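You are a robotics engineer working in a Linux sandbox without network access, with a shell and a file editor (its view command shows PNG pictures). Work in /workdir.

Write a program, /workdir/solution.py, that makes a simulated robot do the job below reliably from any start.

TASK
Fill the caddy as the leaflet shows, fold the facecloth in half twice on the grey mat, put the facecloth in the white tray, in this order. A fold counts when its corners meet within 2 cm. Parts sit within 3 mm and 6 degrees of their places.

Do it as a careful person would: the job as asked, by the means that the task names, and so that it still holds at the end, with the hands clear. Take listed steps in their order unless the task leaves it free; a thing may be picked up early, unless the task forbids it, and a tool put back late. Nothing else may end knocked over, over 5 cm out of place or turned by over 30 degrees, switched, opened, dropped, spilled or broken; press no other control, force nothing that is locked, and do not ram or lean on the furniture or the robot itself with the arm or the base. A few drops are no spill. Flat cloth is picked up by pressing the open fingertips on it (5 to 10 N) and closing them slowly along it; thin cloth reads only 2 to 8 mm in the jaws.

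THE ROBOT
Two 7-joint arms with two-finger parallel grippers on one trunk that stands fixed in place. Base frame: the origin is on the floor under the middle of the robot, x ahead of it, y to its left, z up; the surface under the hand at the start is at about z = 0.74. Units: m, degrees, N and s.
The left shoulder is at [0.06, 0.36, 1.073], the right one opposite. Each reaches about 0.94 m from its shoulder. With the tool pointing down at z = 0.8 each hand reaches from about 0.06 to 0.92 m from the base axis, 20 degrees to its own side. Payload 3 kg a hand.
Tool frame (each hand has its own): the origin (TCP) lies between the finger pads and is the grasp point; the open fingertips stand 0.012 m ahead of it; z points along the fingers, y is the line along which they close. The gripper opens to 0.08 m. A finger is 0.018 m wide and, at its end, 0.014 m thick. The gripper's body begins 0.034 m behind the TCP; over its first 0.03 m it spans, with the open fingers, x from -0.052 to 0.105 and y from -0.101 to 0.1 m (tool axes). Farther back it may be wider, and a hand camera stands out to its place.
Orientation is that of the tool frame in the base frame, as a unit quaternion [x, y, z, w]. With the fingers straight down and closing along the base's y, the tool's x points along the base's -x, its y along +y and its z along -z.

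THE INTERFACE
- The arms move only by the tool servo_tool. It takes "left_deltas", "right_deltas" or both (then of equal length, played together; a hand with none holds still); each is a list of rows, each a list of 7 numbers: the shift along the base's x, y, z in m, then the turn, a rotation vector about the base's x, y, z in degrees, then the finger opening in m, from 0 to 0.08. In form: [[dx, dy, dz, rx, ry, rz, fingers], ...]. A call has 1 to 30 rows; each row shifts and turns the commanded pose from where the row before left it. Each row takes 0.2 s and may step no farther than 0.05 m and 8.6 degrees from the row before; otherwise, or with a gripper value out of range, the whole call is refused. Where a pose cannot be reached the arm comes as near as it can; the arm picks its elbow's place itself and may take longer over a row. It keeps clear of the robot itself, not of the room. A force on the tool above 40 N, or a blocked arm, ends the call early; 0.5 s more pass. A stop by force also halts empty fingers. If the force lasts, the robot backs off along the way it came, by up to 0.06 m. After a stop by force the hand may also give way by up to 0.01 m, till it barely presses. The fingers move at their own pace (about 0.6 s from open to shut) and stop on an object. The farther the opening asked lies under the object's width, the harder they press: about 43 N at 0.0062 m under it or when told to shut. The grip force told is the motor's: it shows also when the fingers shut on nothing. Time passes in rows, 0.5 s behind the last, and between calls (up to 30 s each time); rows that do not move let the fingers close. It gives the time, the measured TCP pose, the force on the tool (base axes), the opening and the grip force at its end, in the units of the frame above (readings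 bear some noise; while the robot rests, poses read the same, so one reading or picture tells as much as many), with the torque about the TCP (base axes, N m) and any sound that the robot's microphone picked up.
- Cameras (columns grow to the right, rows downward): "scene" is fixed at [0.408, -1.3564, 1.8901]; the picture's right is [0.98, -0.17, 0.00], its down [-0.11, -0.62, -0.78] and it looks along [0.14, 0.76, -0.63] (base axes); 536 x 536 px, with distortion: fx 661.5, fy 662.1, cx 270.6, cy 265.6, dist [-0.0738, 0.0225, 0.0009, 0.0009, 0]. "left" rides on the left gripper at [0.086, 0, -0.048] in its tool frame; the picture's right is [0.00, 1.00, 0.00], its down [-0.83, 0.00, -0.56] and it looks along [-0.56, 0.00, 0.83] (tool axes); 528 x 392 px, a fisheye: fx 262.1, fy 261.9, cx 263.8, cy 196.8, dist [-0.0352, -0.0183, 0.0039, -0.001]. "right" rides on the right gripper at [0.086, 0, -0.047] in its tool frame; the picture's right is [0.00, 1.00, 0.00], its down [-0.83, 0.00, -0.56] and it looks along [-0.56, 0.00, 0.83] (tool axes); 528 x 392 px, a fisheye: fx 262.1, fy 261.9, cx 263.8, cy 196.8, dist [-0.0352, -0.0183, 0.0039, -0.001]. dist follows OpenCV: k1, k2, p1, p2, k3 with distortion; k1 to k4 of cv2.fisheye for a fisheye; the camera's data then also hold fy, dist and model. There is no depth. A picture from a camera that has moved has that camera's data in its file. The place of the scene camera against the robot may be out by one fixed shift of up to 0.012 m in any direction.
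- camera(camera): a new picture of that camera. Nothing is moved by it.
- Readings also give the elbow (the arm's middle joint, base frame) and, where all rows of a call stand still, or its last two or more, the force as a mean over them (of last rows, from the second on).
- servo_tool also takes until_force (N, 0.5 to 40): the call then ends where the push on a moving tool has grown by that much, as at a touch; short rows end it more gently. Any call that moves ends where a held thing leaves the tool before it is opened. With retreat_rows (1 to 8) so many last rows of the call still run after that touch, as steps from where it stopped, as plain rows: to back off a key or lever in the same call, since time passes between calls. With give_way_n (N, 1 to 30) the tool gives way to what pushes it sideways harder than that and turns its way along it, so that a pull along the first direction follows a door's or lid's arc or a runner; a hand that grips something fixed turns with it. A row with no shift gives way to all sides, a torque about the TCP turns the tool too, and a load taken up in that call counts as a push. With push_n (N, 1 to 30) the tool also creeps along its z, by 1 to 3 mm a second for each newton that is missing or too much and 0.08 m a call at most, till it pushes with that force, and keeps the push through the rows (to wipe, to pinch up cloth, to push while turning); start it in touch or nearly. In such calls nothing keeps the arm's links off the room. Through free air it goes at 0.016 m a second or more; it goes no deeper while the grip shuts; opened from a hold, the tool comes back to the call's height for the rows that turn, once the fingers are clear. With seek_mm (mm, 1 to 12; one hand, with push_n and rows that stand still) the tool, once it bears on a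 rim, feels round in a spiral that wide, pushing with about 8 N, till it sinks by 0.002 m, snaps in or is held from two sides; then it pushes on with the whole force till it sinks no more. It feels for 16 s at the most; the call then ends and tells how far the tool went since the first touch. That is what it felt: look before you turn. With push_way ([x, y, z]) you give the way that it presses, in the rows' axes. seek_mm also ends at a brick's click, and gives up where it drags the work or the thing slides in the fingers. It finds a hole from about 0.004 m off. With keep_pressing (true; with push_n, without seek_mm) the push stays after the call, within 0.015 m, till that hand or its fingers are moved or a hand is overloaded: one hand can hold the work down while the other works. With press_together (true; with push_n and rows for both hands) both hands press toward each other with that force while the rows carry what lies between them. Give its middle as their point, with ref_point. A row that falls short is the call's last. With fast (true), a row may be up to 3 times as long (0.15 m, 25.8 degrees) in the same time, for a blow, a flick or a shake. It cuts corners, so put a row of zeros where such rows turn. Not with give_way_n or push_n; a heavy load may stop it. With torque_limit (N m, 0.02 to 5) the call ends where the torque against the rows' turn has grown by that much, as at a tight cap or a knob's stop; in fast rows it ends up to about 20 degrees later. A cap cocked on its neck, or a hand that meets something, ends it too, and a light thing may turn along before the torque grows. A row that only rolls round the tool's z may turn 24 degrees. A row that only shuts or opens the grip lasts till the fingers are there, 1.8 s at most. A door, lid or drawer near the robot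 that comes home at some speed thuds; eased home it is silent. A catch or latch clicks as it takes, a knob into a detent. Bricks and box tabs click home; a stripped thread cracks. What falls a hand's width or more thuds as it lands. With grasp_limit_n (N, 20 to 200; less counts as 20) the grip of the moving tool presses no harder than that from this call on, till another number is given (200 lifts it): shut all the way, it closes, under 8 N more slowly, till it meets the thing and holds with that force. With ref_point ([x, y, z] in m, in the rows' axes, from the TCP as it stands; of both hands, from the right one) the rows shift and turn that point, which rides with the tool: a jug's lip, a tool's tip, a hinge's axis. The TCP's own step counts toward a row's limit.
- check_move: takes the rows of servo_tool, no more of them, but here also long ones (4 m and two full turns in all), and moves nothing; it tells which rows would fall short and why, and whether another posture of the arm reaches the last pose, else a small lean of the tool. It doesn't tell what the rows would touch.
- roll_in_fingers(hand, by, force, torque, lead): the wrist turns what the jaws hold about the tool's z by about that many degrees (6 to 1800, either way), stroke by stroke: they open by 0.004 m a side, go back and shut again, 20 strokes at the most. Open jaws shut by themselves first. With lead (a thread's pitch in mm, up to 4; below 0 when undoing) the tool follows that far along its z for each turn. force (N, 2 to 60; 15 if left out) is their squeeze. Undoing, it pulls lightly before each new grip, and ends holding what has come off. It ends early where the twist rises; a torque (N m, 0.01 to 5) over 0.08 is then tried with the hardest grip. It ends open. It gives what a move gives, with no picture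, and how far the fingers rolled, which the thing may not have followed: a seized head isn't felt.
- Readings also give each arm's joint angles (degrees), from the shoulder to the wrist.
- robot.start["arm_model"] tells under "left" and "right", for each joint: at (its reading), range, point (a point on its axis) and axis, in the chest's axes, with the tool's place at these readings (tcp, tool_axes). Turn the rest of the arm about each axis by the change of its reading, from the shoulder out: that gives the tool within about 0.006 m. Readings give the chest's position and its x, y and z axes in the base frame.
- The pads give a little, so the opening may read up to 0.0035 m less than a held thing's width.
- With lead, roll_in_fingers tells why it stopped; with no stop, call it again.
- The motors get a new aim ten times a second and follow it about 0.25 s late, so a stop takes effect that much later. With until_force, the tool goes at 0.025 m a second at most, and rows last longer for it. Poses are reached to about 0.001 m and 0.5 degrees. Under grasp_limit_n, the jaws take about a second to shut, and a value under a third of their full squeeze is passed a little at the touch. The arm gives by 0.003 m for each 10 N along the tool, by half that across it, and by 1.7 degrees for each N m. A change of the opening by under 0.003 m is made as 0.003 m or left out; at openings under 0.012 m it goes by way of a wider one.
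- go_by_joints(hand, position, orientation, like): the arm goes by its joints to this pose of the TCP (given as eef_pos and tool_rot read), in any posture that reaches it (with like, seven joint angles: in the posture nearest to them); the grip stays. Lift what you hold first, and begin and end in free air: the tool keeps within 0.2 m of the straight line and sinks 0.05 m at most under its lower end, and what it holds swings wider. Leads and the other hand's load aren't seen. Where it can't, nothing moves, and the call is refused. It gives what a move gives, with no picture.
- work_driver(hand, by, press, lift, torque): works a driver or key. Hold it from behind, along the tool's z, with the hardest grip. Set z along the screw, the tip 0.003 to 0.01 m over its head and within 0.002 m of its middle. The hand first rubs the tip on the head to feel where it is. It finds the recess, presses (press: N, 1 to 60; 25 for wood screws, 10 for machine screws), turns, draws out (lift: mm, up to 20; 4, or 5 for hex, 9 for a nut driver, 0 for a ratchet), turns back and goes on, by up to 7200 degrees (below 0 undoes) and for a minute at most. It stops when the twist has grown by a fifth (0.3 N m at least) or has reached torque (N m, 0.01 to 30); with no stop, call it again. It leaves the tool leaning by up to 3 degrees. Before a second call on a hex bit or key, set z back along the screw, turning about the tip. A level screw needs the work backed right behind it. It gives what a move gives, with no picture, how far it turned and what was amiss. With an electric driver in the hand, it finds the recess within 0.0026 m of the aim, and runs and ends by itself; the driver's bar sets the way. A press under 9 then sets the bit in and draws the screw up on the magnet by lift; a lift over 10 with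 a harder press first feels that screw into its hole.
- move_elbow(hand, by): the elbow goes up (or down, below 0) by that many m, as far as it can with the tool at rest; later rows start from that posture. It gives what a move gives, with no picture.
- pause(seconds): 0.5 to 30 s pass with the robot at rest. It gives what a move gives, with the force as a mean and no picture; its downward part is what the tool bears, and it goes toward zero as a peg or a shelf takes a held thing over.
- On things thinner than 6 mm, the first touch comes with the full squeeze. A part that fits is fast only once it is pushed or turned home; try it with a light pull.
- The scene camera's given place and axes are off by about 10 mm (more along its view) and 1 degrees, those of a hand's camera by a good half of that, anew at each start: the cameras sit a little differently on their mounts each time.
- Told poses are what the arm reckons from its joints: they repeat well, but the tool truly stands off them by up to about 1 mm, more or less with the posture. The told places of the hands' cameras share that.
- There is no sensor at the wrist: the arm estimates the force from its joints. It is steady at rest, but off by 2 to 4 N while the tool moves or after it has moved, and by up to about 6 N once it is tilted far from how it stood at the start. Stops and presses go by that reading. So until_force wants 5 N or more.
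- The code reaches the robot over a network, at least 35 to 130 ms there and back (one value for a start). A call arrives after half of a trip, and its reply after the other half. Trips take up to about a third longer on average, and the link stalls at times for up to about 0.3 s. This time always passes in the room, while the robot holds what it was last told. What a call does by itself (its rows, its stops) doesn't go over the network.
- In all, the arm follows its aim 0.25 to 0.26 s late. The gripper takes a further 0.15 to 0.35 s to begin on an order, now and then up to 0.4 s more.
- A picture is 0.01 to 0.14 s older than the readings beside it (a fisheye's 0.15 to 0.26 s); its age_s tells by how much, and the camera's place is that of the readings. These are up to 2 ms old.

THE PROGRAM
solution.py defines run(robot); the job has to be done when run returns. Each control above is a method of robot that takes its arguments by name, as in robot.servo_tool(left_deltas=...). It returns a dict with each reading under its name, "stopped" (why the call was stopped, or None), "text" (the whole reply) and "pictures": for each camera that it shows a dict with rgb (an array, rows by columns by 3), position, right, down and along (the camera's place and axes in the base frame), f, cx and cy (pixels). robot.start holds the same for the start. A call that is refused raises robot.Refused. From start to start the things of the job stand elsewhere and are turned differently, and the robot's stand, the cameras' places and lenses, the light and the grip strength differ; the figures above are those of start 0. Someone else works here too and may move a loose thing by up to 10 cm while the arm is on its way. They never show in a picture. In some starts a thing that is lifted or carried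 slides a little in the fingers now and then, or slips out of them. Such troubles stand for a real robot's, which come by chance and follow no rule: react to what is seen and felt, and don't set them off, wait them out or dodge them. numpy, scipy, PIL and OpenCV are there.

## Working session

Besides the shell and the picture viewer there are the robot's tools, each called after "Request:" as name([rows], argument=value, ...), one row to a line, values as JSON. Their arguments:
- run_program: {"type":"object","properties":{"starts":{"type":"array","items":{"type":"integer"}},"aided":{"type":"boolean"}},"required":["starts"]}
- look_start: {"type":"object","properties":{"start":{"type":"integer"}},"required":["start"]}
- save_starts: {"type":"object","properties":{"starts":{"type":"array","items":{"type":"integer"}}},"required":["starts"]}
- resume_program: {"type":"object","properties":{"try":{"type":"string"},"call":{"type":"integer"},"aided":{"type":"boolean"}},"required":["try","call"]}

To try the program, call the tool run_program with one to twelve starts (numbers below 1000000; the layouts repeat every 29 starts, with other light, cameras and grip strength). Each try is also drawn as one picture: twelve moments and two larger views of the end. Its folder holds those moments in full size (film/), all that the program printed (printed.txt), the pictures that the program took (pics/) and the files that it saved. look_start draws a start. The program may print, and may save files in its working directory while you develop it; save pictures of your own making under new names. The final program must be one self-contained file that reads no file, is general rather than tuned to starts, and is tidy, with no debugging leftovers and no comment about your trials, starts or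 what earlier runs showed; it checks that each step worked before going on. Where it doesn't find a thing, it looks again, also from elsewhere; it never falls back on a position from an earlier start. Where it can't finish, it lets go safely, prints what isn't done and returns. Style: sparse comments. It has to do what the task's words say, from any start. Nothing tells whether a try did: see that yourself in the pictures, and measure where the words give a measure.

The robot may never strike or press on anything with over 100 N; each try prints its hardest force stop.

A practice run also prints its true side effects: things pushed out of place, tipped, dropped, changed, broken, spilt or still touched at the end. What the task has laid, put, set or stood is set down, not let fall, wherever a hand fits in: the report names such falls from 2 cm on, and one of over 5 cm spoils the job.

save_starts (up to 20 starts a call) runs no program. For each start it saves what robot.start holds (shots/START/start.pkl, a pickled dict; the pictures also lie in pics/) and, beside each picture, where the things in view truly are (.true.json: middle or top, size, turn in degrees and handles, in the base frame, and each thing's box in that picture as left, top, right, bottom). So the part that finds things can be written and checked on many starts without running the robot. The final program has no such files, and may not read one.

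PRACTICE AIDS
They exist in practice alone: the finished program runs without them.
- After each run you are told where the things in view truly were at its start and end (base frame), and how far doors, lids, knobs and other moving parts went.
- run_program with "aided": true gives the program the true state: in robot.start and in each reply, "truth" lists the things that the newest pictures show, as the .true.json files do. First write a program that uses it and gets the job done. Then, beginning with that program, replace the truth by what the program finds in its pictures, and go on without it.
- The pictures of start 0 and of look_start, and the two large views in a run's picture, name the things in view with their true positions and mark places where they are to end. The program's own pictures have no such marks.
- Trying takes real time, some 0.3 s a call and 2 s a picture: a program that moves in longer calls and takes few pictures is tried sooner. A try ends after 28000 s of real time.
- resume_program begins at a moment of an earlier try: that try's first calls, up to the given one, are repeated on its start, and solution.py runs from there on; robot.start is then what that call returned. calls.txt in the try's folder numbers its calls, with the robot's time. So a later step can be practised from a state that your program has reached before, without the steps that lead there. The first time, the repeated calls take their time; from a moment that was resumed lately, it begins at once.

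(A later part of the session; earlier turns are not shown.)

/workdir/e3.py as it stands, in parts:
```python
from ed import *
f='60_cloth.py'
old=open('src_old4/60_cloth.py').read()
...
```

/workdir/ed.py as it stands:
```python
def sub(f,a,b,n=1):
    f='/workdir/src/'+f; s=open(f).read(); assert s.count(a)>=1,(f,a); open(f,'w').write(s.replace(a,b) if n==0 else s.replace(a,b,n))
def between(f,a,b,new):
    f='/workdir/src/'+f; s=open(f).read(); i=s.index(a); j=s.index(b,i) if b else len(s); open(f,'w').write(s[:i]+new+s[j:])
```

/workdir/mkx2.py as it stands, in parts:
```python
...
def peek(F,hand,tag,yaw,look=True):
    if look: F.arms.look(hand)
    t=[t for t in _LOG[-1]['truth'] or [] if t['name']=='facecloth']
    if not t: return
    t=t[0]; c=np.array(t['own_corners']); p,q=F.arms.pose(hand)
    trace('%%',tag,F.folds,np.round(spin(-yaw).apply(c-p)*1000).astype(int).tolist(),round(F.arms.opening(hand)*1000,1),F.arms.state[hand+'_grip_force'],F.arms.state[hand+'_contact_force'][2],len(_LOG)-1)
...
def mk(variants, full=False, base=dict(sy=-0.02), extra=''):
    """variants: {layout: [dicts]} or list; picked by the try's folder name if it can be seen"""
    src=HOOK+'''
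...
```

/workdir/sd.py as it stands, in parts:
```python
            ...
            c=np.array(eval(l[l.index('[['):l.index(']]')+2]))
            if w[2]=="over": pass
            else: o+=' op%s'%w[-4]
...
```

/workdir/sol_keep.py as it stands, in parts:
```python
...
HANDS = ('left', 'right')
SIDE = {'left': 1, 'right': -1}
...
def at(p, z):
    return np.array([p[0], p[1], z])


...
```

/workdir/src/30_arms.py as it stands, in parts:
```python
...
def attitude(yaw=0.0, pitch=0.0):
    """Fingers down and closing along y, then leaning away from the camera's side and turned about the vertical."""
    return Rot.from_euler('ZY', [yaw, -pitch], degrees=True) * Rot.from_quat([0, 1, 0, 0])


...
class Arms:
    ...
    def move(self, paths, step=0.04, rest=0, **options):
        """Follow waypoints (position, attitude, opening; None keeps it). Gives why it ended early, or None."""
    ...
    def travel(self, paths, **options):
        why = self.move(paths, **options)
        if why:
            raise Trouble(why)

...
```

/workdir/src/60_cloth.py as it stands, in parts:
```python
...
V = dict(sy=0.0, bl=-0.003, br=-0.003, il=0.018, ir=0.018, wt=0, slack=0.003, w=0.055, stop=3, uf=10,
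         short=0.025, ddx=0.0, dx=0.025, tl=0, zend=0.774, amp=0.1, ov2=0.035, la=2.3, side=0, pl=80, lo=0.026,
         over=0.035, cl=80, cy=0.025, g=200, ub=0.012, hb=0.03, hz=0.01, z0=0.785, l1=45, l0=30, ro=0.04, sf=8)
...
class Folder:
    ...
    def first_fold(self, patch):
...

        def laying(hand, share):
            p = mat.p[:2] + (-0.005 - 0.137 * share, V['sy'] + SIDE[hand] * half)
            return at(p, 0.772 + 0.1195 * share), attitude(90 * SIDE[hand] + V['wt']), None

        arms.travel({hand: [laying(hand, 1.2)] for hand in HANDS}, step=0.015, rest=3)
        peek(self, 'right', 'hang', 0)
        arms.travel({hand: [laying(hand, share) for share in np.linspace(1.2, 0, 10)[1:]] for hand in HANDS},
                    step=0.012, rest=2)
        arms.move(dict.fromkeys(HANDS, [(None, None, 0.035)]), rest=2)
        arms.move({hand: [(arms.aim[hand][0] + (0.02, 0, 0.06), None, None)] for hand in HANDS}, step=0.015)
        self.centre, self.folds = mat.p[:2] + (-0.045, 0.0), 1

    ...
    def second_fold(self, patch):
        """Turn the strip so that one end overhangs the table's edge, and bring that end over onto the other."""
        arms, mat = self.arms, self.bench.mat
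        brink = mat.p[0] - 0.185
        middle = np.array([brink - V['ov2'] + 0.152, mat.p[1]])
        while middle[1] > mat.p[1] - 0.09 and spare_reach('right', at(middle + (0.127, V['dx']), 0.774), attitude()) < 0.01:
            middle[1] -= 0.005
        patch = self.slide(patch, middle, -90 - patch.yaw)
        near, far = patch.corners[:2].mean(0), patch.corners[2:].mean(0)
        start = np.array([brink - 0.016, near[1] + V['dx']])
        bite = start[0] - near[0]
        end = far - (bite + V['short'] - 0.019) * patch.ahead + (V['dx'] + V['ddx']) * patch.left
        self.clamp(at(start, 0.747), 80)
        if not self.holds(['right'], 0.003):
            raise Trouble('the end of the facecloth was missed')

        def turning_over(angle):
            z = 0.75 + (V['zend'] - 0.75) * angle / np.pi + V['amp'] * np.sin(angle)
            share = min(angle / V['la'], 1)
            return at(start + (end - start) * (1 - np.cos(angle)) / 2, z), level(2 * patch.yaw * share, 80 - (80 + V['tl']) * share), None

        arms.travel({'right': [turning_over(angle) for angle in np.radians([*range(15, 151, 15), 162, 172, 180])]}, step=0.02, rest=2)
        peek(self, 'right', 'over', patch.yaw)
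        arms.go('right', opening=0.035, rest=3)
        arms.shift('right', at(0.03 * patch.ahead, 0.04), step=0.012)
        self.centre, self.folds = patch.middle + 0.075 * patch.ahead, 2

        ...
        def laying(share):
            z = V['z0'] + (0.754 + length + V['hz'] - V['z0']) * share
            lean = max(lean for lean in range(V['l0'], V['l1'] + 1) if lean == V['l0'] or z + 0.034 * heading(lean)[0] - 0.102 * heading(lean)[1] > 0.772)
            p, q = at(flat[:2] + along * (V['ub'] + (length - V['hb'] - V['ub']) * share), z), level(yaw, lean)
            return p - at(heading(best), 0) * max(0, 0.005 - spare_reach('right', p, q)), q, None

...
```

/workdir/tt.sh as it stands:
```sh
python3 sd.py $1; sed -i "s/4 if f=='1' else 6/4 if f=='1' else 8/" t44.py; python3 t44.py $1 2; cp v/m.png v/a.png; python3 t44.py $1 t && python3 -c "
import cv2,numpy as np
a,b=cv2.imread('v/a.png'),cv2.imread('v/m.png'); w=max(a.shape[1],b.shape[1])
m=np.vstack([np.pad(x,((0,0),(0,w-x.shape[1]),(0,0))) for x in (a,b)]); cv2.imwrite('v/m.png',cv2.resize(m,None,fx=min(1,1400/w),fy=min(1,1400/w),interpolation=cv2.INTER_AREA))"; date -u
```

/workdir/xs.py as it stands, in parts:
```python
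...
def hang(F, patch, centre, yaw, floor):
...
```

Request:
run_program(starts=[264,266,268,270,277,280,285,286], aided=true)

```text
start 264: the program ran to its end; ended at 224 s after 92 calls; force stops 0; side effects: none; picture: runs/088_start264/film.png
truly, at the start (base frame, m): manicure caddy middle [0.776, 0.211, 0.752], turned -96.0 degrees; hand mist bottle middle [0.568, 0.383, 0.783], turned 156.0 degrees; cotton pad jar middle [0.571, 0.227, 0.765], turned 38.0 degrees; buffer block middle [0.747, 0.382, 0.782], turned 96.0 degrees; hand balm tub middle [0.645, 0.261, 0.766], turned 168.0 degrees; finger bowl middle [0.561, 0.314, 0.757], turned -100.0 degrees; cuticle oil dropper middle [0.657, 0.135, 0.775], turned 173.0 degrees; scrubbing brush middle [0.562, 0.109, 0.752], turned -53.0 degrees; wooden jar lid middle [0.581, -0.396, 0.753], turned -5.0 degrees; facecloth middle [0.739, -0.105, 0.743], its own corners [[0.591, 0.05, 0.743], [0.594, -0.252, 0.743], [0.878, -0.254, 0.743], [0.874, 0.047, 0.744]], 100% lying open; grey mat top [0.695, -0.11, 0.74], turned -90.0 degrees; tray top [0.822, -0.437, 0.744], turned -79.0 degrees; white tray middle [0.822, -0.437, 0.755], turned -79.0 degrees
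truly, at the end (base frame, m): manicure caddy middle [0.776, 0.211, 0.752], turned -96.0 degrees; hand mist bottle middle [0.568, 0.383, 0.783], turned 156.0 degrees; cotton pad jar middle [0.571, 0.227, 0.765], turned 38.0 degrees; buffer block middle [0.747, 0.382, 0.782], turned 96.0 degrees; hand balm tub middle [0.645, 0.261, 0.766], turned 168.0 degrees; finger bowl middle [0.561, 0.314, 0.757], turned -100.0 degrees; cuticle oil dropper middle [0.657, 0.135, 0.775], turned 173.0 degrees; scrubbing brush middle [0.562, 0.109, 0.752], turned -53.0 degrees; wooden jar lid middle [0.581, -0.396, 0.753], turned -5.0 degrees; facecloth middle [0.811, -0.44, 0.757], its own corners [[0.854, -0.362, 0.747], [0.89, -0.36, 0.747], [0.875, -0.359, 0.753], [0.843, -0.378, 0.747]], 30% lying open; grey mat top [0.695, -0.11, 0.74], turned -90.0 degrees; tray top [0.822, -0.437, 0.744], turned -79.0 degrees; white tray middle [0.822, -0.437, 0.755], turned -79.0 degrees

start 266: the program ran to its end; ended at 222 s after 94 calls; force stops 0; side effects: none; picture: runs/088_start266/film.png
truly, at the start (base frame, m): manicure caddy middle [0.818, 0.366, 0.752], turned -85.0 degrees; hand mist bottle middle [0.643, 0.298, 0.783], turned 116.0 degrees; cotton pad jar middle [0.635, 0.431, 0.765], turned -77.0 degrees; buffer block middle [0.594, 0.527, 0.782], turned -106.0 degrees; hand balm tub middle [0.557, 0.369, 0.766], turned -144.0 degrees; finger bowl middle [0.58, 0.612, 0.757], turned 117.0 degrees; cuticle oil dropper middle [0.561, 0.285, 0.775], turned 55.0 degrees; scrubbing brush middle [0.808, 0.573, 0.752], turned -81.0 degrees; wooden jar lid middle [0.584, -0.189, 0.753], turned -175.0 degrees; facecloth middle [0.741, 0.045, 0.743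], its own corners [[0.599, 0.205, 0.743], [0.59, -0.096, 0.743], [0.873, -0.11, 0.743], [0.882, 0.191, 0.744]], 100% lying open; grey mat top [0.695, 0.04, 0.74], turned -90.0 degrees; tray top [0.77, -0.32, 0.744], turned -68.0 degrees
truly, at the end (base frame, m): manicure caddy middle [0.818, 0.366, 0.752], turned -85.0 degrees; hand mist bottle middle [0.643, 0.298, 0.783], turned 116.0 degrees; cotton pad jar middle [0.635, 0.431, 0.765], turned -77.0 degrees; buffer block middle [0.594, 0.527, 0.782], turned -106.0 degrees; hand balm tub middle [0.557, 0.369, 0.766], turned -144.0 degrees; finger bowl middle [0.58, 0.612, 0.757], turned 117.0 degrees; cuticle oil dropper middle [0.561, 0.285, 0.775], turned 55.0 degrees; scrubbing brush middle [0.808, 0.573, 0.752], turned -81.0 degrees; wooden jar lid middle [0.584, -0.189, 0.753], turned -175.0 degrees; facecloth middle [0.754, -0.322, 0.757], its own corners [[0.781, -0.233, 0.747], [0.812, -0.227, 0.747], [0.796, -0.232, 0.756], [0.773, -0.283, 0.747]], 30% lying open; grey mat top [0.695, 0.04, 0.74], turned -90.0 degrees; tray top [0.77, -0.32, 0.744], turned -68.0 degrees; white tray middle [0.77, -0.32, 0.755], turned -68.0 degrees

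start 268: the program ran to its end; ended at 225 s after 92 calls; force stops 0; side effects: none; picture: runs/088_start268/film.png
truly, at the start (base frame, m): manicure caddy middle [0.803, 0.163, 0.752], turned 81.0 degrees; hand mist bottle middle [0.731, 0.386, 0.783], turned -117.0 degrees; cotton pad jar middle [0.666, 0.211, 0.765], turned 91.0 degrees; buffer block middle [0.659, 0.341, 0.782], turned -15.0 degrees; hand balm tub middle [0.634, 0.101, 0.766], turned 119.0 degrees; finger bowl middle [0.569, 0.308, 0.757], turned 112.0 degrees; cuticle oil dropper middle [0.639, 0.275, 0.775], turned -141.0 degrees; scrubbing brush middle [0.569, 0.164, 0.752], turned -78.0 degrees; wooden jar lid middle [0.664, -0.465, 0.753], turned 122.0 degrees; facecloth middle [0.719, -0.202, 0.743], its own corners [[0.572, -0.046, 0.743], [0.573, -0.347, 0.743], [0.856, -0.352, 0.743], [0.856, -0.051, 0.744]], 100% lying open; grey mat top [0.695, -0.16, 0.74], turned -90.0 degrees; tray top [0.84, -0.488, 0.744], turned -106.0 degrees; white tray middle [0.84, -0.488, 0.755], turned -106.0 degrees
truly, at the end (base frame, m): manicure caddy middle [0.803, 0.163, 0.752], turned 81.0 degrees; hand mist bottle middle [0.731, 0.386, 0.783], turned -117.0 degrees; cotton pad jar middle [0.666, 0.211, 0.765], turned 91.0 degrees; buffer block middle [0.659, 0.341, 0.782], turned -15.0 degrees; hand balm tub middle [0.634, 0.101, 0.766], turned 119.0 degrees; finger bowl middle [0.569, 0.308, 0.757], turned 112.0 degrees; cuticle oil dropper middle [0.639, 0.275, 0.775], turned -141.0 degrees; scrubbing brush middle [0.569, 0.164, 0.752], turned -78.0 degrees; wooden jar lid middle [0.664, -0.465, 0.753], turned 122.0 degrees; facecloth middle [0.84, -0.481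, 0.759], its own corners [[0.78, -0.409, 0.752], [0.796, -0.389, 0.753], [0.796, -0.399, 0.761], [0.782, -0.416, 0.747]], 28% lying open; grey mat top [0.695, -0.16, 0.74], turned -90.0 degrees; tray top [0.84, -0.488, 0.744], turned -106.0 degrees; white tray middle [0.84, -0.488, 0.755], turned -106.0 degrees

start 270: the program ran to its end; ended at 212 s after 93 calls; force stops 0; side effects: none; picture: runs/088_start270/film.png
truly, at the start (base frame, m): manicure caddy middle [0.823, 0.326, 0.752], turned 90.0 degrees; hand mist bottle middle [0.581, 0.398, 0.783], turned 177.0 degrees; cotton pad jar middle [0.674, 0.418, 0.765], turned -111.0 degrees; buffer block middle [0.714, 0.274, 0.782], turned 125.0 degrees; hand balm tub middle [0.787, 0.144, 0.766], turned -58.0 degrees; finger bowl middle [0.676, 0.145, 0.757], turned 105.0 degrees; cuticle oil dropper middle [0.591, 0.186, 0.775], turned -161.0 degrees; scrubbing brush middle [0.592, 0.309, 0.752], turned 111.0 degrees; wooden jar lid middle [0.555, -0.436, 0.753], turned -141.0 degrees; facecloth middle [0.734, -0.079, 0.743], its own corners [[0.598, 0.086, 0.743], [0.578, -0.214, 0.743], [0.861, -0.238, 0.743], [0.88, 0.062, 0.744]], 100% lying open; grey mat top [0.695, -0.06, 0.74], turned -90.0 degrees; tray top [0.739, -0.363, 0.744], turned -74.0 degrees; white tray middle [0.739, -0.363, 0.755], turned -74.0 degrees
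truly, at the end (base frame, m): manicure caddy middle [0.823, 0.326, 0.752], turned 90.0 degrees; hand mist bottle middle [0.581, 0.398, 0.783], turned 177.0 degrees; cotton pad jar middle [0.674, 0.418, 0.765], turned -111.0 degrees; buffer block middle [0.714, 0.274, 0.782], turned 125.0 degrees; hand balm tub middle [0.787, 0.144, 0.766], turned -58.0 degrees; finger bowl middle [0.676, 0.145, 0.757], turned 105.0 degrees; cuticle oil dropper middle [0.591, 0.186, 0.775], turned -161.0 degrees; scrubbing brush middle [0.592, 0.309, 0.752], turned 111.0 degrees; wooden jar lid middle [0.555, -0.436, 0.753], turned -141.0 degrees; facecloth middle [0.737, -0.356, 0.759], its own corners [[0.643, -0.344, 0.752], [0.648, -0.308, 0.748], [0.653, -0.32, 0.763], [0.654, -0.342, 0.747]], 28% lying open; grey mat top [0.695, -0.06, 0.74], turned -90.0 degrees; tray top [0.739, -0.363, 0.744], turned -74.0 degrees; white tray middle [0.739, -0.363, 0.755], turned -74.0 degrees

start 277: the program ran to its end; ended at 193 s after 82 calls; force stops 0; side effects: none; picture: runs/088_start277/film.png
truly, at the start (base frame, m): manicure caddy middle [0.752, 0.221, 0.752], turned 92.0 degrees; hand mist bottle middle [0.841, 0.385, 0.783], turned 78.0 degrees; cotton pad jar middle [0.812, 0.491, 0.765], turned -120.0 degrees; buffer block middle [0.749, 0.4, 0.782], turned 4.0 degrees; hand balm tub middle [0.564, 0.354, 0.766], turned 49.0 degrees; finger bowl middle [0.578, 0.503, 0.757], turned -29.0 degrees; cuticle oil dropper middle [0.62, 0.294, 0.775], turned -128.0 degrees; scrubbing brush middle [0.598, 0.151, 0.752], turned 126.0 degrees; wooden jar lid middle [0.593, -0.416, 0.753], turned -78.0 degrees; facecloth middle [0.707, -0.082, 0.743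], its own corners [[0.543, 0.056, 0.743], [0.579, -0.243, 0.743], [0.861, -0.215, 0.743], [0.826, 0.083, 0.744]], 100% lying open; grey mat top [0.695, -0.06, 0.74], turned -90.0 degrees; tray top [0.788, -0.383, 0.744], turned -72.0 degrees; white tray middle [0.788, -0.383, 0.755], turned -72.0 degrees
truly, at the end (base frame, m): manicure caddy middle [0.752, 0.221, 0.752], turned 92.0 degrees; hand mist bottle middle [0.841, 0.385, 0.783], turned 78.0 degrees; cotton pad jar middle [0.812, 0.491, 0.765], turned -120.0 degrees; buffer block middle [0.749, 0.4, 0.782], turned 4.0 degrees; hand balm tub middle [0.564, 0.354, 0.766], turned 49.0 degrees; finger bowl middle [0.578, 0.503, 0.757], turned -29.0 degrees; cuticle oil dropper middle [0.62, 0.294, 0.775], turned -128.0 degrees; scrubbing brush middle [0.598, 0.151, 0.752], turned 126.0 degrees; wooden jar lid middle [0.593, -0.416, 0.753], turned -78.0 degrees; facecloth middle [0.535, -0.074, 0.742], its own corners [[0.493, -0.1, 0.727], [0.497, -0.175, 0.682], [0.485, -0.179, 0.704], [0.498, -0.089, 0.728]], 29% lying open; grey mat top [0.695, -0.06, 0.74], turned -90.0 degrees; tray top [0.788, -0.383, 0.744], turned -72.0 degrees; white tray middle [0.788, -0.383, 0.755], turned -72.0 degrees

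start 280: the program ran to its end; ended at 221 s after 93 calls; force stops 0; side effects: none; picture: runs/088_start280/film.png
truly, at the start (base frame, m): manicure caddy middle [0.801, 0.151, 0.752], turned -94.0 degrees; hand mist bottle middle [0.829, 0.358, 0.783], turned 142.0 degrees; cotton pad jar middle [0.59, 0.208, 0.765], turned -98.0 degrees; buffer block middle [0.675, 0.191, 0.782], turned -67.0 degrees; hand balm tub middle [0.643, 0.285, 0.766], turned -86.0 degrees; finger bowl middle [0.515, 0.296, 0.757], turned 120.0 degrees; cuticle oil dropper middle [0.714, 0.328, 0.775], turned 121.0 degrees; scrubbing brush middle [0.621, 0.051, 0.752], turned -73.0 degrees; wooden jar lid middle [0.615, -0.397, 0.753], turned 50.0 degrees; facecloth middle [0.713, -0.152, 0.743], its own corners [[0.592, 0.024, 0.743], [0.547, -0.273, 0.743], [0.826, -0.321, 0.743], [0.87, -0.023, 0.744]], 100% lying open; grey mat top [0.695, -0.16, 0.74], turned -90.0 degrees; tray top [0.792, -0.474, 0.744], turned -102.0 degrees
truly, at the end (base frame, m): manicure caddy middle [0.801, 0.151, 0.752], turned -94.0 degrees; hand mist bottle middle [0.829, 0.358, 0.783], turned 142.0 degrees; cotton pad jar middle [0.59, 0.208, 0.765], turned -98.0 degrees; buffer block middle [0.675, 0.191, 0.782], turned -67.0 degrees; hand balm tub middle [0.643, 0.285, 0.766], turned -86.0 degrees; finger bowl middle [0.515, 0.296, 0.757], turned 120.0 degrees; cuticle oil dropper middle [0.714, 0.328, 0.775], turned 121.0 degrees; scrubbing brush middle [0.622, 0.051, 0.752], turned -72.0 degrees; wooden jar lid middle [0.615, -0.397, 0.753], turned 50.0 degrees; facecloth middle [0.794, -0.48, 0.756], its own corners [[0.709, -0.525, 0.751], [0.692, -0.521, 0.758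], [0.706, -0.523, 0.764], [0.717, -0.513, 0.747]], 29% lying open; grey mat top [0.695, -0.16, 0.74], turned -90.0 degrees; tray top [0.792, -0.474, 0.744], turned -102.0 degrees; white tray middle [0.792, -0.474, 0.755], turned -102.0 degrees

start 285: the program ran to its end; ended at 211 s after 93 calls; force stops 0; side effects: none; picture: runs/088_start285/film.png
truly, at the start (base frame, m): manicure caddy middle [0.789, 0.262, 0.752], turned -85.0 degrees; hand mist bottle middle [0.596, 0.359, 0.783], turned -112.0 degrees; cotton pad jar middle [0.663, 0.27, 0.765], turned -13.0 degrees; buffer block middle [0.675, 0.187, 0.782], turned -11.0 degrees; hand balm tub middle [0.564, 0.215, 0.766], turned -46.0 degrees; finger bowl middle [0.746, 0.45, 0.757], turned -36.0 degrees; cuticle oil dropper middle [0.542, 0.35, 0.775], turned -130.0 degrees; scrubbing brush middle [0.635, 0.107, 0.752], turned 130.0 degrees; wooden jar lid middle [0.54, -0.427, 0.753], turned -79.0 degrees; facecloth middle [0.716, -0.131, 0.743], its own corners [[0.558, 0.013, 0.743], [0.581, -0.287, 0.743], [0.864, -0.271, 0.743], [0.841, 0.029, 0.744]], 100% lying open; grey mat top [0.695, -0.11, 0.74], turned -90.0 degrees; tray top [0.709, -0.396, 0.744], turned -90.0 degrees; white tray middle [0.709, -0.396, 0.755], turned -90.0 degrees
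truly, at the end (base frame, m): manicure caddy middle [0.789, 0.262, 0.752], turned -85.0 degrees; hand mist bottle middle [0.596, 0.359, 0.783], turned -112.0 degrees; cotton pad jar middle [0.663, 0.27, 0.765], turned -13.0 degrees; buffer block middle [0.675, 0.187, 0.782], turned -11.0 degrees; hand balm tub middle [0.564, 0.215, 0.766], turned -46.0 degrees; finger bowl middle [0.746, 0.45, 0.757], turned -36.0 degrees; cuticle oil dropper middle [0.542, 0.35, 0.775], turned -130.0 degrees; scrubbing brush middle [0.635, 0.107, 0.752], turned 130.0 degrees; wooden jar lid middle [0.54, -0.427, 0.753], turned -79.0 degrees; facecloth middle [0.695, -0.387, 0.757], its own corners [[0.755, -0.315, 0.747], [0.778, -0.314, 0.748], [0.775, -0.318, 0.756], [0.741, -0.333, 0.746]], 30% lying open; grey mat top [0.695, -0.11, 0.74], turned -90.0 degrees; tray top [0.709, -0.396, 0.744], turned -90.0 degrees; white tray middle [0.709, -0.396, 0.755], turned -90.0 degrees

start 286: the program ran to its end; ended at 226 s after 93 calls; force stops 0; side effects: none; picture: runs/088_start286/film.png
truly, at the start (base frame, m): manicure caddy middle [0.776, 0.332, 0.752], turned -97.0 degrees; hand mist bottle middle [0.64, 0.391, 0.783], turned 154.0 degrees; cotton pad jar middle [0.832, 0.083, 0.765], turned 73.0 degrees; buffer block middle [0.632, 0.154, 0.782], turned 178.0 degrees; hand balm tub middle [0.56, 0.09, 0.766], turned -67.0 degrees; finger bowl middle [0.567, 0.406, 0.757], turned 118.0 degrees; cuticle oil dropper middle [0.582, 0.29, 0.775], turned 141.0 degrees; scrubbing brush middle [0.586, 0.219, 0.752], turned -179.0 degrees; wooden jar lid middle [0.539, -0.348, 0.753], turned -177.0 degrees; facecloth middle [0.675, -0.118, 0.743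], its own corners [[0.522, 0.032, 0.743], [0.535, -0.269, 0.743], [0.819, -0.262, 0.743], [0.805, 0.038, 0.744]], 100% lying open; grey mat top [0.695, -0.11, 0.74], turned -90.0 degrees; tray top [0.731, -0.43, 0.744], turned -77.0 degrees; white tray middle [0.731, -0.43, 0.755], turned -77.0 degrees
truly, at the end (base frame, m): manicure caddy middle [0.776, 0.332, 0.752], turned -97.0 degrees; hand mist bottle middle [0.64, 0.391, 0.783], turned 154.0 degrees; cotton pad jar middle [0.832, 0.083, 0.765], turned 73.0 degrees; buffer block middle [0.632, 0.154, 0.782], turned 178.0 degrees; hand balm tub middle [0.56, 0.09, 0.766], turned -67.0 degrees; finger bowl middle [0.567, 0.406, 0.757], turned 118.0 degrees; cuticle oil dropper middle [0.582, 0.29, 0.775], turned 141.0 degrees; scrubbing brush middle [0.586, 0.219, 0.752], turned -179.0 degrees; wooden jar lid middle [0.539, -0.348, 0.753], turned -177.0 degrees; facecloth middle [0.73, -0.429, 0.756], its own corners [[0.639, -0.396, 0.753], [0.641, -0.376, 0.759], [0.645, -0.388, 0.765], [0.644, -0.399, 0.747]], 28% lying open; grey mat top [0.695, -0.11, 0.74], turned -90.0 degrees; tray top [0.731, -0.43, 0.744], turned -77.0 degrees; white tray middle [0.731, -0.43, 0.755], turned -77.0 degrees
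```

```bash
cd /workdir && sed -i 's/if w\[2\]=="over": pass/if w[2]=="over": o+=" OV(%d,%d)"%(c[1][1]-c[2][1],c[2][0]-c[1][0])/' sd.py; sh tt.sh 88; grep -h "%%\|##" runs/088_start264/out.txt runs/088_start270/out.txt
```

```text
264 side:0,cy:.0 L-13,3 R-6,4 L2,12 R2,7 op4.9 OV(4,-11) =(-13,4)(-11,26)(-8,17)M28 t68 =(-12,3)(-12,26)(-8,15)M29 t62 op9.5
    TRAY(-5,-2) =(-14,14)(-9,50)(-13,35)M50 t76
266 side:0,cy:.0,pl:45 L-16,4 R-5,3 L2,15 R1,6 op5.5 OV(7,-9) !!6.3] 0.559 None [22.0, 82.3, 20.5, 27.4, -21.4, 71.7, -63.7] =(-14,5)(-10,30)(-8,17)M31 t70 =(-15,4)(-11,29)(-9,16)M31 t67 op10.2
    TRAY(-9,0) =(-42,28)(-35,58)(-37,42)M68 t74
268 side:90 L-45,5 R-7,5 L6,8 R3,8 op4.9 OV(6,-11) =(-8,6)(-7,27)(-3,18)M28 t71 =(-12,7)(-13,27)(-11,18)M30 t69 op9.7
    TRAY(3,9) =(-3,6)(9,29)(11,19)M30 t83
270 side:90,pl:40 L-15,4 R-8,4 L3,15 R3,9 op5.0 OV(6,-13) !!2.2] 0.183 None [21.1, 79.2, 12.0, 29.8, -12.5, 71.5, -69.3] =(-15,5)(-14,29)(-9,18)M32 t70 =(-15,4)(-16,29)(-14,15)M33 t66 op8.8
    TRAY(1,10) =(-11,2)(8,34)(8,21)M36 t82
277 side:180,pl:30 L-16,2 R-5,2 L0,14 R1,5 op5.0 OV(6,-10) !!8.3] 0.068 None [19.7, 82.5, 22.4, 24.4, -23.0, 74.9, -68.0] =(-14,2)(-13,26)(-11,17)M29 t67 =(-13,1)(-13,24)(-12,14)M28 t68 op5.0 !!189.2 TROUBLE not all layers of the facecloth were caught
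280 side:180,pl:30,dx:.035 L-19,1 R-8,2 L1,18 R1,9 op5.0 OV(10,-14) =(-18,-1)(-18,22)(-15,10)M29 t90 =(-18,3)(-18,23)(-17,12)M29 t71 op9.2
    TRAY(1,-2) =(-14,4)(-15,22)(-13,8)M26 t75
285 side:0,cy:.02,dx:.035 L-16,4 R-6,4 L2,16 R2,6 op4.8 OV(10,-17) =(-15,3)(-14,23)(-11,15)M27 t72 =(-15,3)(-14,23)(-11,13)M27 t69 op11.2
    TRAY(-8,11) =(-17,15)(-16,38)(-13,35)M42 t73
286 side:90,pl:20,dx:.015 L-16,3 R-7,3 L2,16 R1,8 op5.5 OV(8,-21) =(-15,5)(-12,24)(-7,15)M27 t73 =(-16,4)(-15,24)(-12,13)M28 t70 op9.7
    TRAY(2,6) =(-3,5)(7,22)(5,10)M23 t75
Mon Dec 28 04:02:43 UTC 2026
56.0 ## 0 [[591, 50], [594, -252], [878, -254], [874, 47]] top 0.745 1.0
88.5 %% hang 0 [[0, 282, -137], [-11, -18, -136], [7, -23, -137], [8, 277, -132]] 4.6 35.3 -1.2 14
106.4 ## 1 [[568, 41], [571, -259], [577, -263], [581, 38]] top 0.759 0.54
122.5 ## 1 [[780, -29], [483, -41], [481, -48], [778, -41]] top 0.759 0.52
134.6 %% clamp 1 [[286, 59, 2], [-13, 45, 8], [-16, 39, 2], [284, 47, -4]] 4.9 35.1 -1.9 17
140.8 %% over 1 [[15, 48, -25], [18, 41, 10], [7, 37, 16], [11, 36, -31]] 4.9 35.5 1.5 18
148.6 ## 2 [[779, -28], [801, -28], [792, -32], [776, -41]] top 0.768 0.29
171.0 ## 2 [[612, -30], [635, -30], [624, -34], [609, -42]] top 0.762 0.29
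184.2 %% clamp 2 [[116, 69, -4], [138, 68, 2], [126, 66, 8], [112, 56, -8]] 9.5 35.0 -0.9 22
201.5 %% laid 2 [[96, 65, -38], [133, 61, -38], [119, 64, -33], [83, 53, -39]] 9.1 35.0 -2.2 23
220.7 ## 2 [[854, -362], [890, -360], [875, -359], [843, -378]] top 0.776 0.3
52.7 ## 0 [[598, 86], [578, -214], [861, -238], [880, 62]] top 0.745 1.0
83.6 %% hang 0 [[-2, 284, -136], [-5, -16, -135], [16, -20, -135], [5, 279, -131]] 4.3 40.7 -0.1 14
100.6 ## 1 [[568, 93], [571, -207], [579, -211], [583, 89]] top 0.76 0.53
115.9 ## 1 [[780, 25], [483, 5], [480, -4], [777, 10]] top 0.76 0.53
127.5 %% clamp 1 [[285, 68, 1], [-15, 46, 9], [-17, 38, -3], [282, 53, -4]] 5.0 40.0 2.8 17
133.5 %% over 1 [[11, 49, -26], [16, 43, 12], [3, 37, 17], [8, 34, -31]] 4.8 39.7 0.0 18
141.3 ## 2 [[780, 25], [804, 27], [794, 21], [777, 10]] top 0.77 0.3
167.8 ## 2 [[482, 11], [482, 36], [483, 22], [497, 7]] top 0.766 0.3
181.7 %% clamp 2 [[-11, 30, 6], [-5, 56, 13], [1, 38, 22], [-5, 24, -11]] 8.8 40.3 0.9 22
197.0 %% laid 2 [[-12, 29, 9], [-11, 55, 10], [4, 37, 24], [-8, 23, -8]] 8.6 40.3 1.0 23
209.4 ## 2 [[643, -344], [648, -308], [653, -320], [654, -342]] top 0.782 0.28
```

View /workdir/v/m.png

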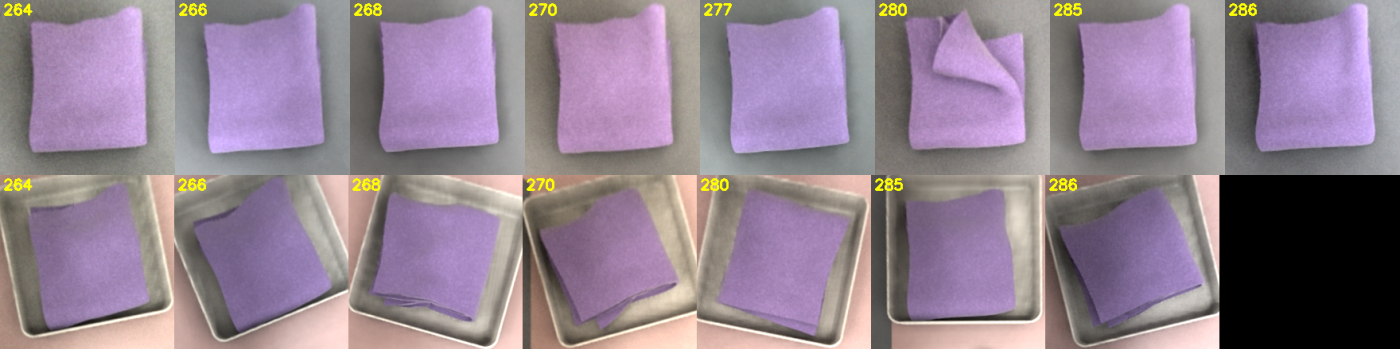

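```bash
cd /workdir && grep -h "%% hang" runs/088_*/out.txt; grep -h "short" runs/088_*/out.txt; python3 t44.py 88 1
```

```text
88.5 %% hang 0 [[0, 282, -137], [-11, -18, -136], [7, -23, -137], [8, 277, -132]] 4.6 35.3 -1.2 14
87.2 %% hang 0 [[-4, 284, -135], [-6, -17, -136], [4, -20, -138], [3, 280, -130]] 6.4 4.4 -0.3 14
90.1 %% hang 0 [[-9, 283, -136], [-7, -17, -135], [13, -22, -137], [2, 278, -132]] 4.6 33.2 0.7 14
83.6 %% hang 0 [[-2, 284, -136], [-5, -16, -135], [16, -20, -135], [5, 279, -131]] 4.3 40.7 -0.1 14
86.0 %% hang 0 [[-14, 281, -136], [-6, -19, -136], [7, -22, -138], [2, 277, -131]] 5.9 7.0 0.7 14
87.9 %% hang 0 [[-5, 282, -136], [-7, -18, -135], [7, -21, -138], [10, 279, -130]] 4.6 29.2 -0.4 14
86.8 %% hang 0 [[-21, 282, -133], [-10, -18, -136], [1, -22, -138], [7, 278, -129]] 5.8 7.1 -0.3 14
86.5 %% hang 0 [[-10, 283, -136], [-6, -17, -134], [7, -21, -137], [0, 278, -132]] 5.1 20.7 -0.4 14
147.6 short right [-21.   -0.9 -26.3] 0.559 None [22.0, 82.3, 20.5, 27.4, -21.4, 71.7, -63.7]
137.1 short right [ -9.9  -2.  -12.2] 0.183 None [21.1, 79.2, 12.0, 29.8, -12.5, 71.5, -69.3]
140.4 short right [-7.   0.2 -8.3] 0.068 None [19.7, 82.5, 22.4, 24.4, -23.0, 74.9, -68.0]
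```

View /workdir/v/m.png

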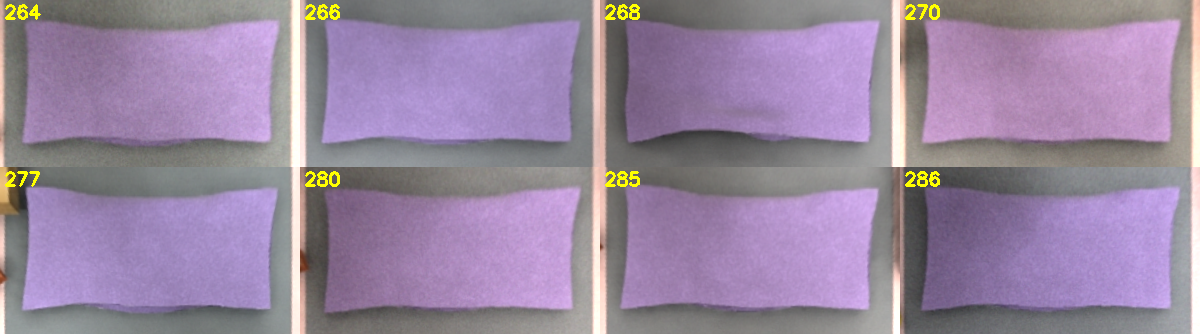

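```bash
cd /workdir && cat > e5.py <<'EOF'
from ed import *
f='60_cloth.py'
between(f,'        def laying(hand, share):',"        arms.move(dict.fromkeys(HANDS, [(None, None, 0.035)])",'''        hang, *laying = [{hand: (at(mat.p[:2] + (x, SIDE[hand] * half), z), attitude(90 * SIDE[hand]), None) for hand in HANDS}
                         for x, z in ((-0.185, 0.915), (-0.18, 0.893), (-0.11, 0.866), (-0.005 + V['sy'], 0.772))]
        arms.travel({hand: [hang[hand]] for hand in HANDS}, step=0.015, rest=3)
        peek(self, 'right', 'hang', 0)
        arms.travel({hand: [poses[hand] for poses in laying] for hand in HANDS}, step=0.012, rest=2)
''')
sub(f,"at(middle + (0.127, V['dx']), 0.774), attitude()) < 0.01","at(middle + (0.14, V['dx']), 0.8), attitude()) < 0.005")
sub(f,"short=0.025, ddx=0.0, dx=0.025","short=0.043, ddx=-0.002, dx=0.02")
sub(f,"side=0, pl=80","side=180, pl=30")
EOF
python3 e5.py && python3 -c "
from mkx2 import *
mk({264:dict(bl=-0.006,br=-0.005,pl=80),266:dict(bl=-0.009,br=-0.007,pl=80),268:dict(bl=-0.012,br=-0.009,pl=45),270:dict(bl=-0.006,br=-0.005,pl=45),277:dict(bl=-0.009,br=-0.007),280:dict(bl=-0.012,br=-0.009),285:dict(bl=-0.009,br=-0.005,il=0.012,ir=0.012,pl=15),286:dict(bl=-0.006,br=-0.003,il=0.012,ir=0.012,cy=0.01)},base=dict(snap=0,quit=1,n=5))"
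```

```text
(no output)
```

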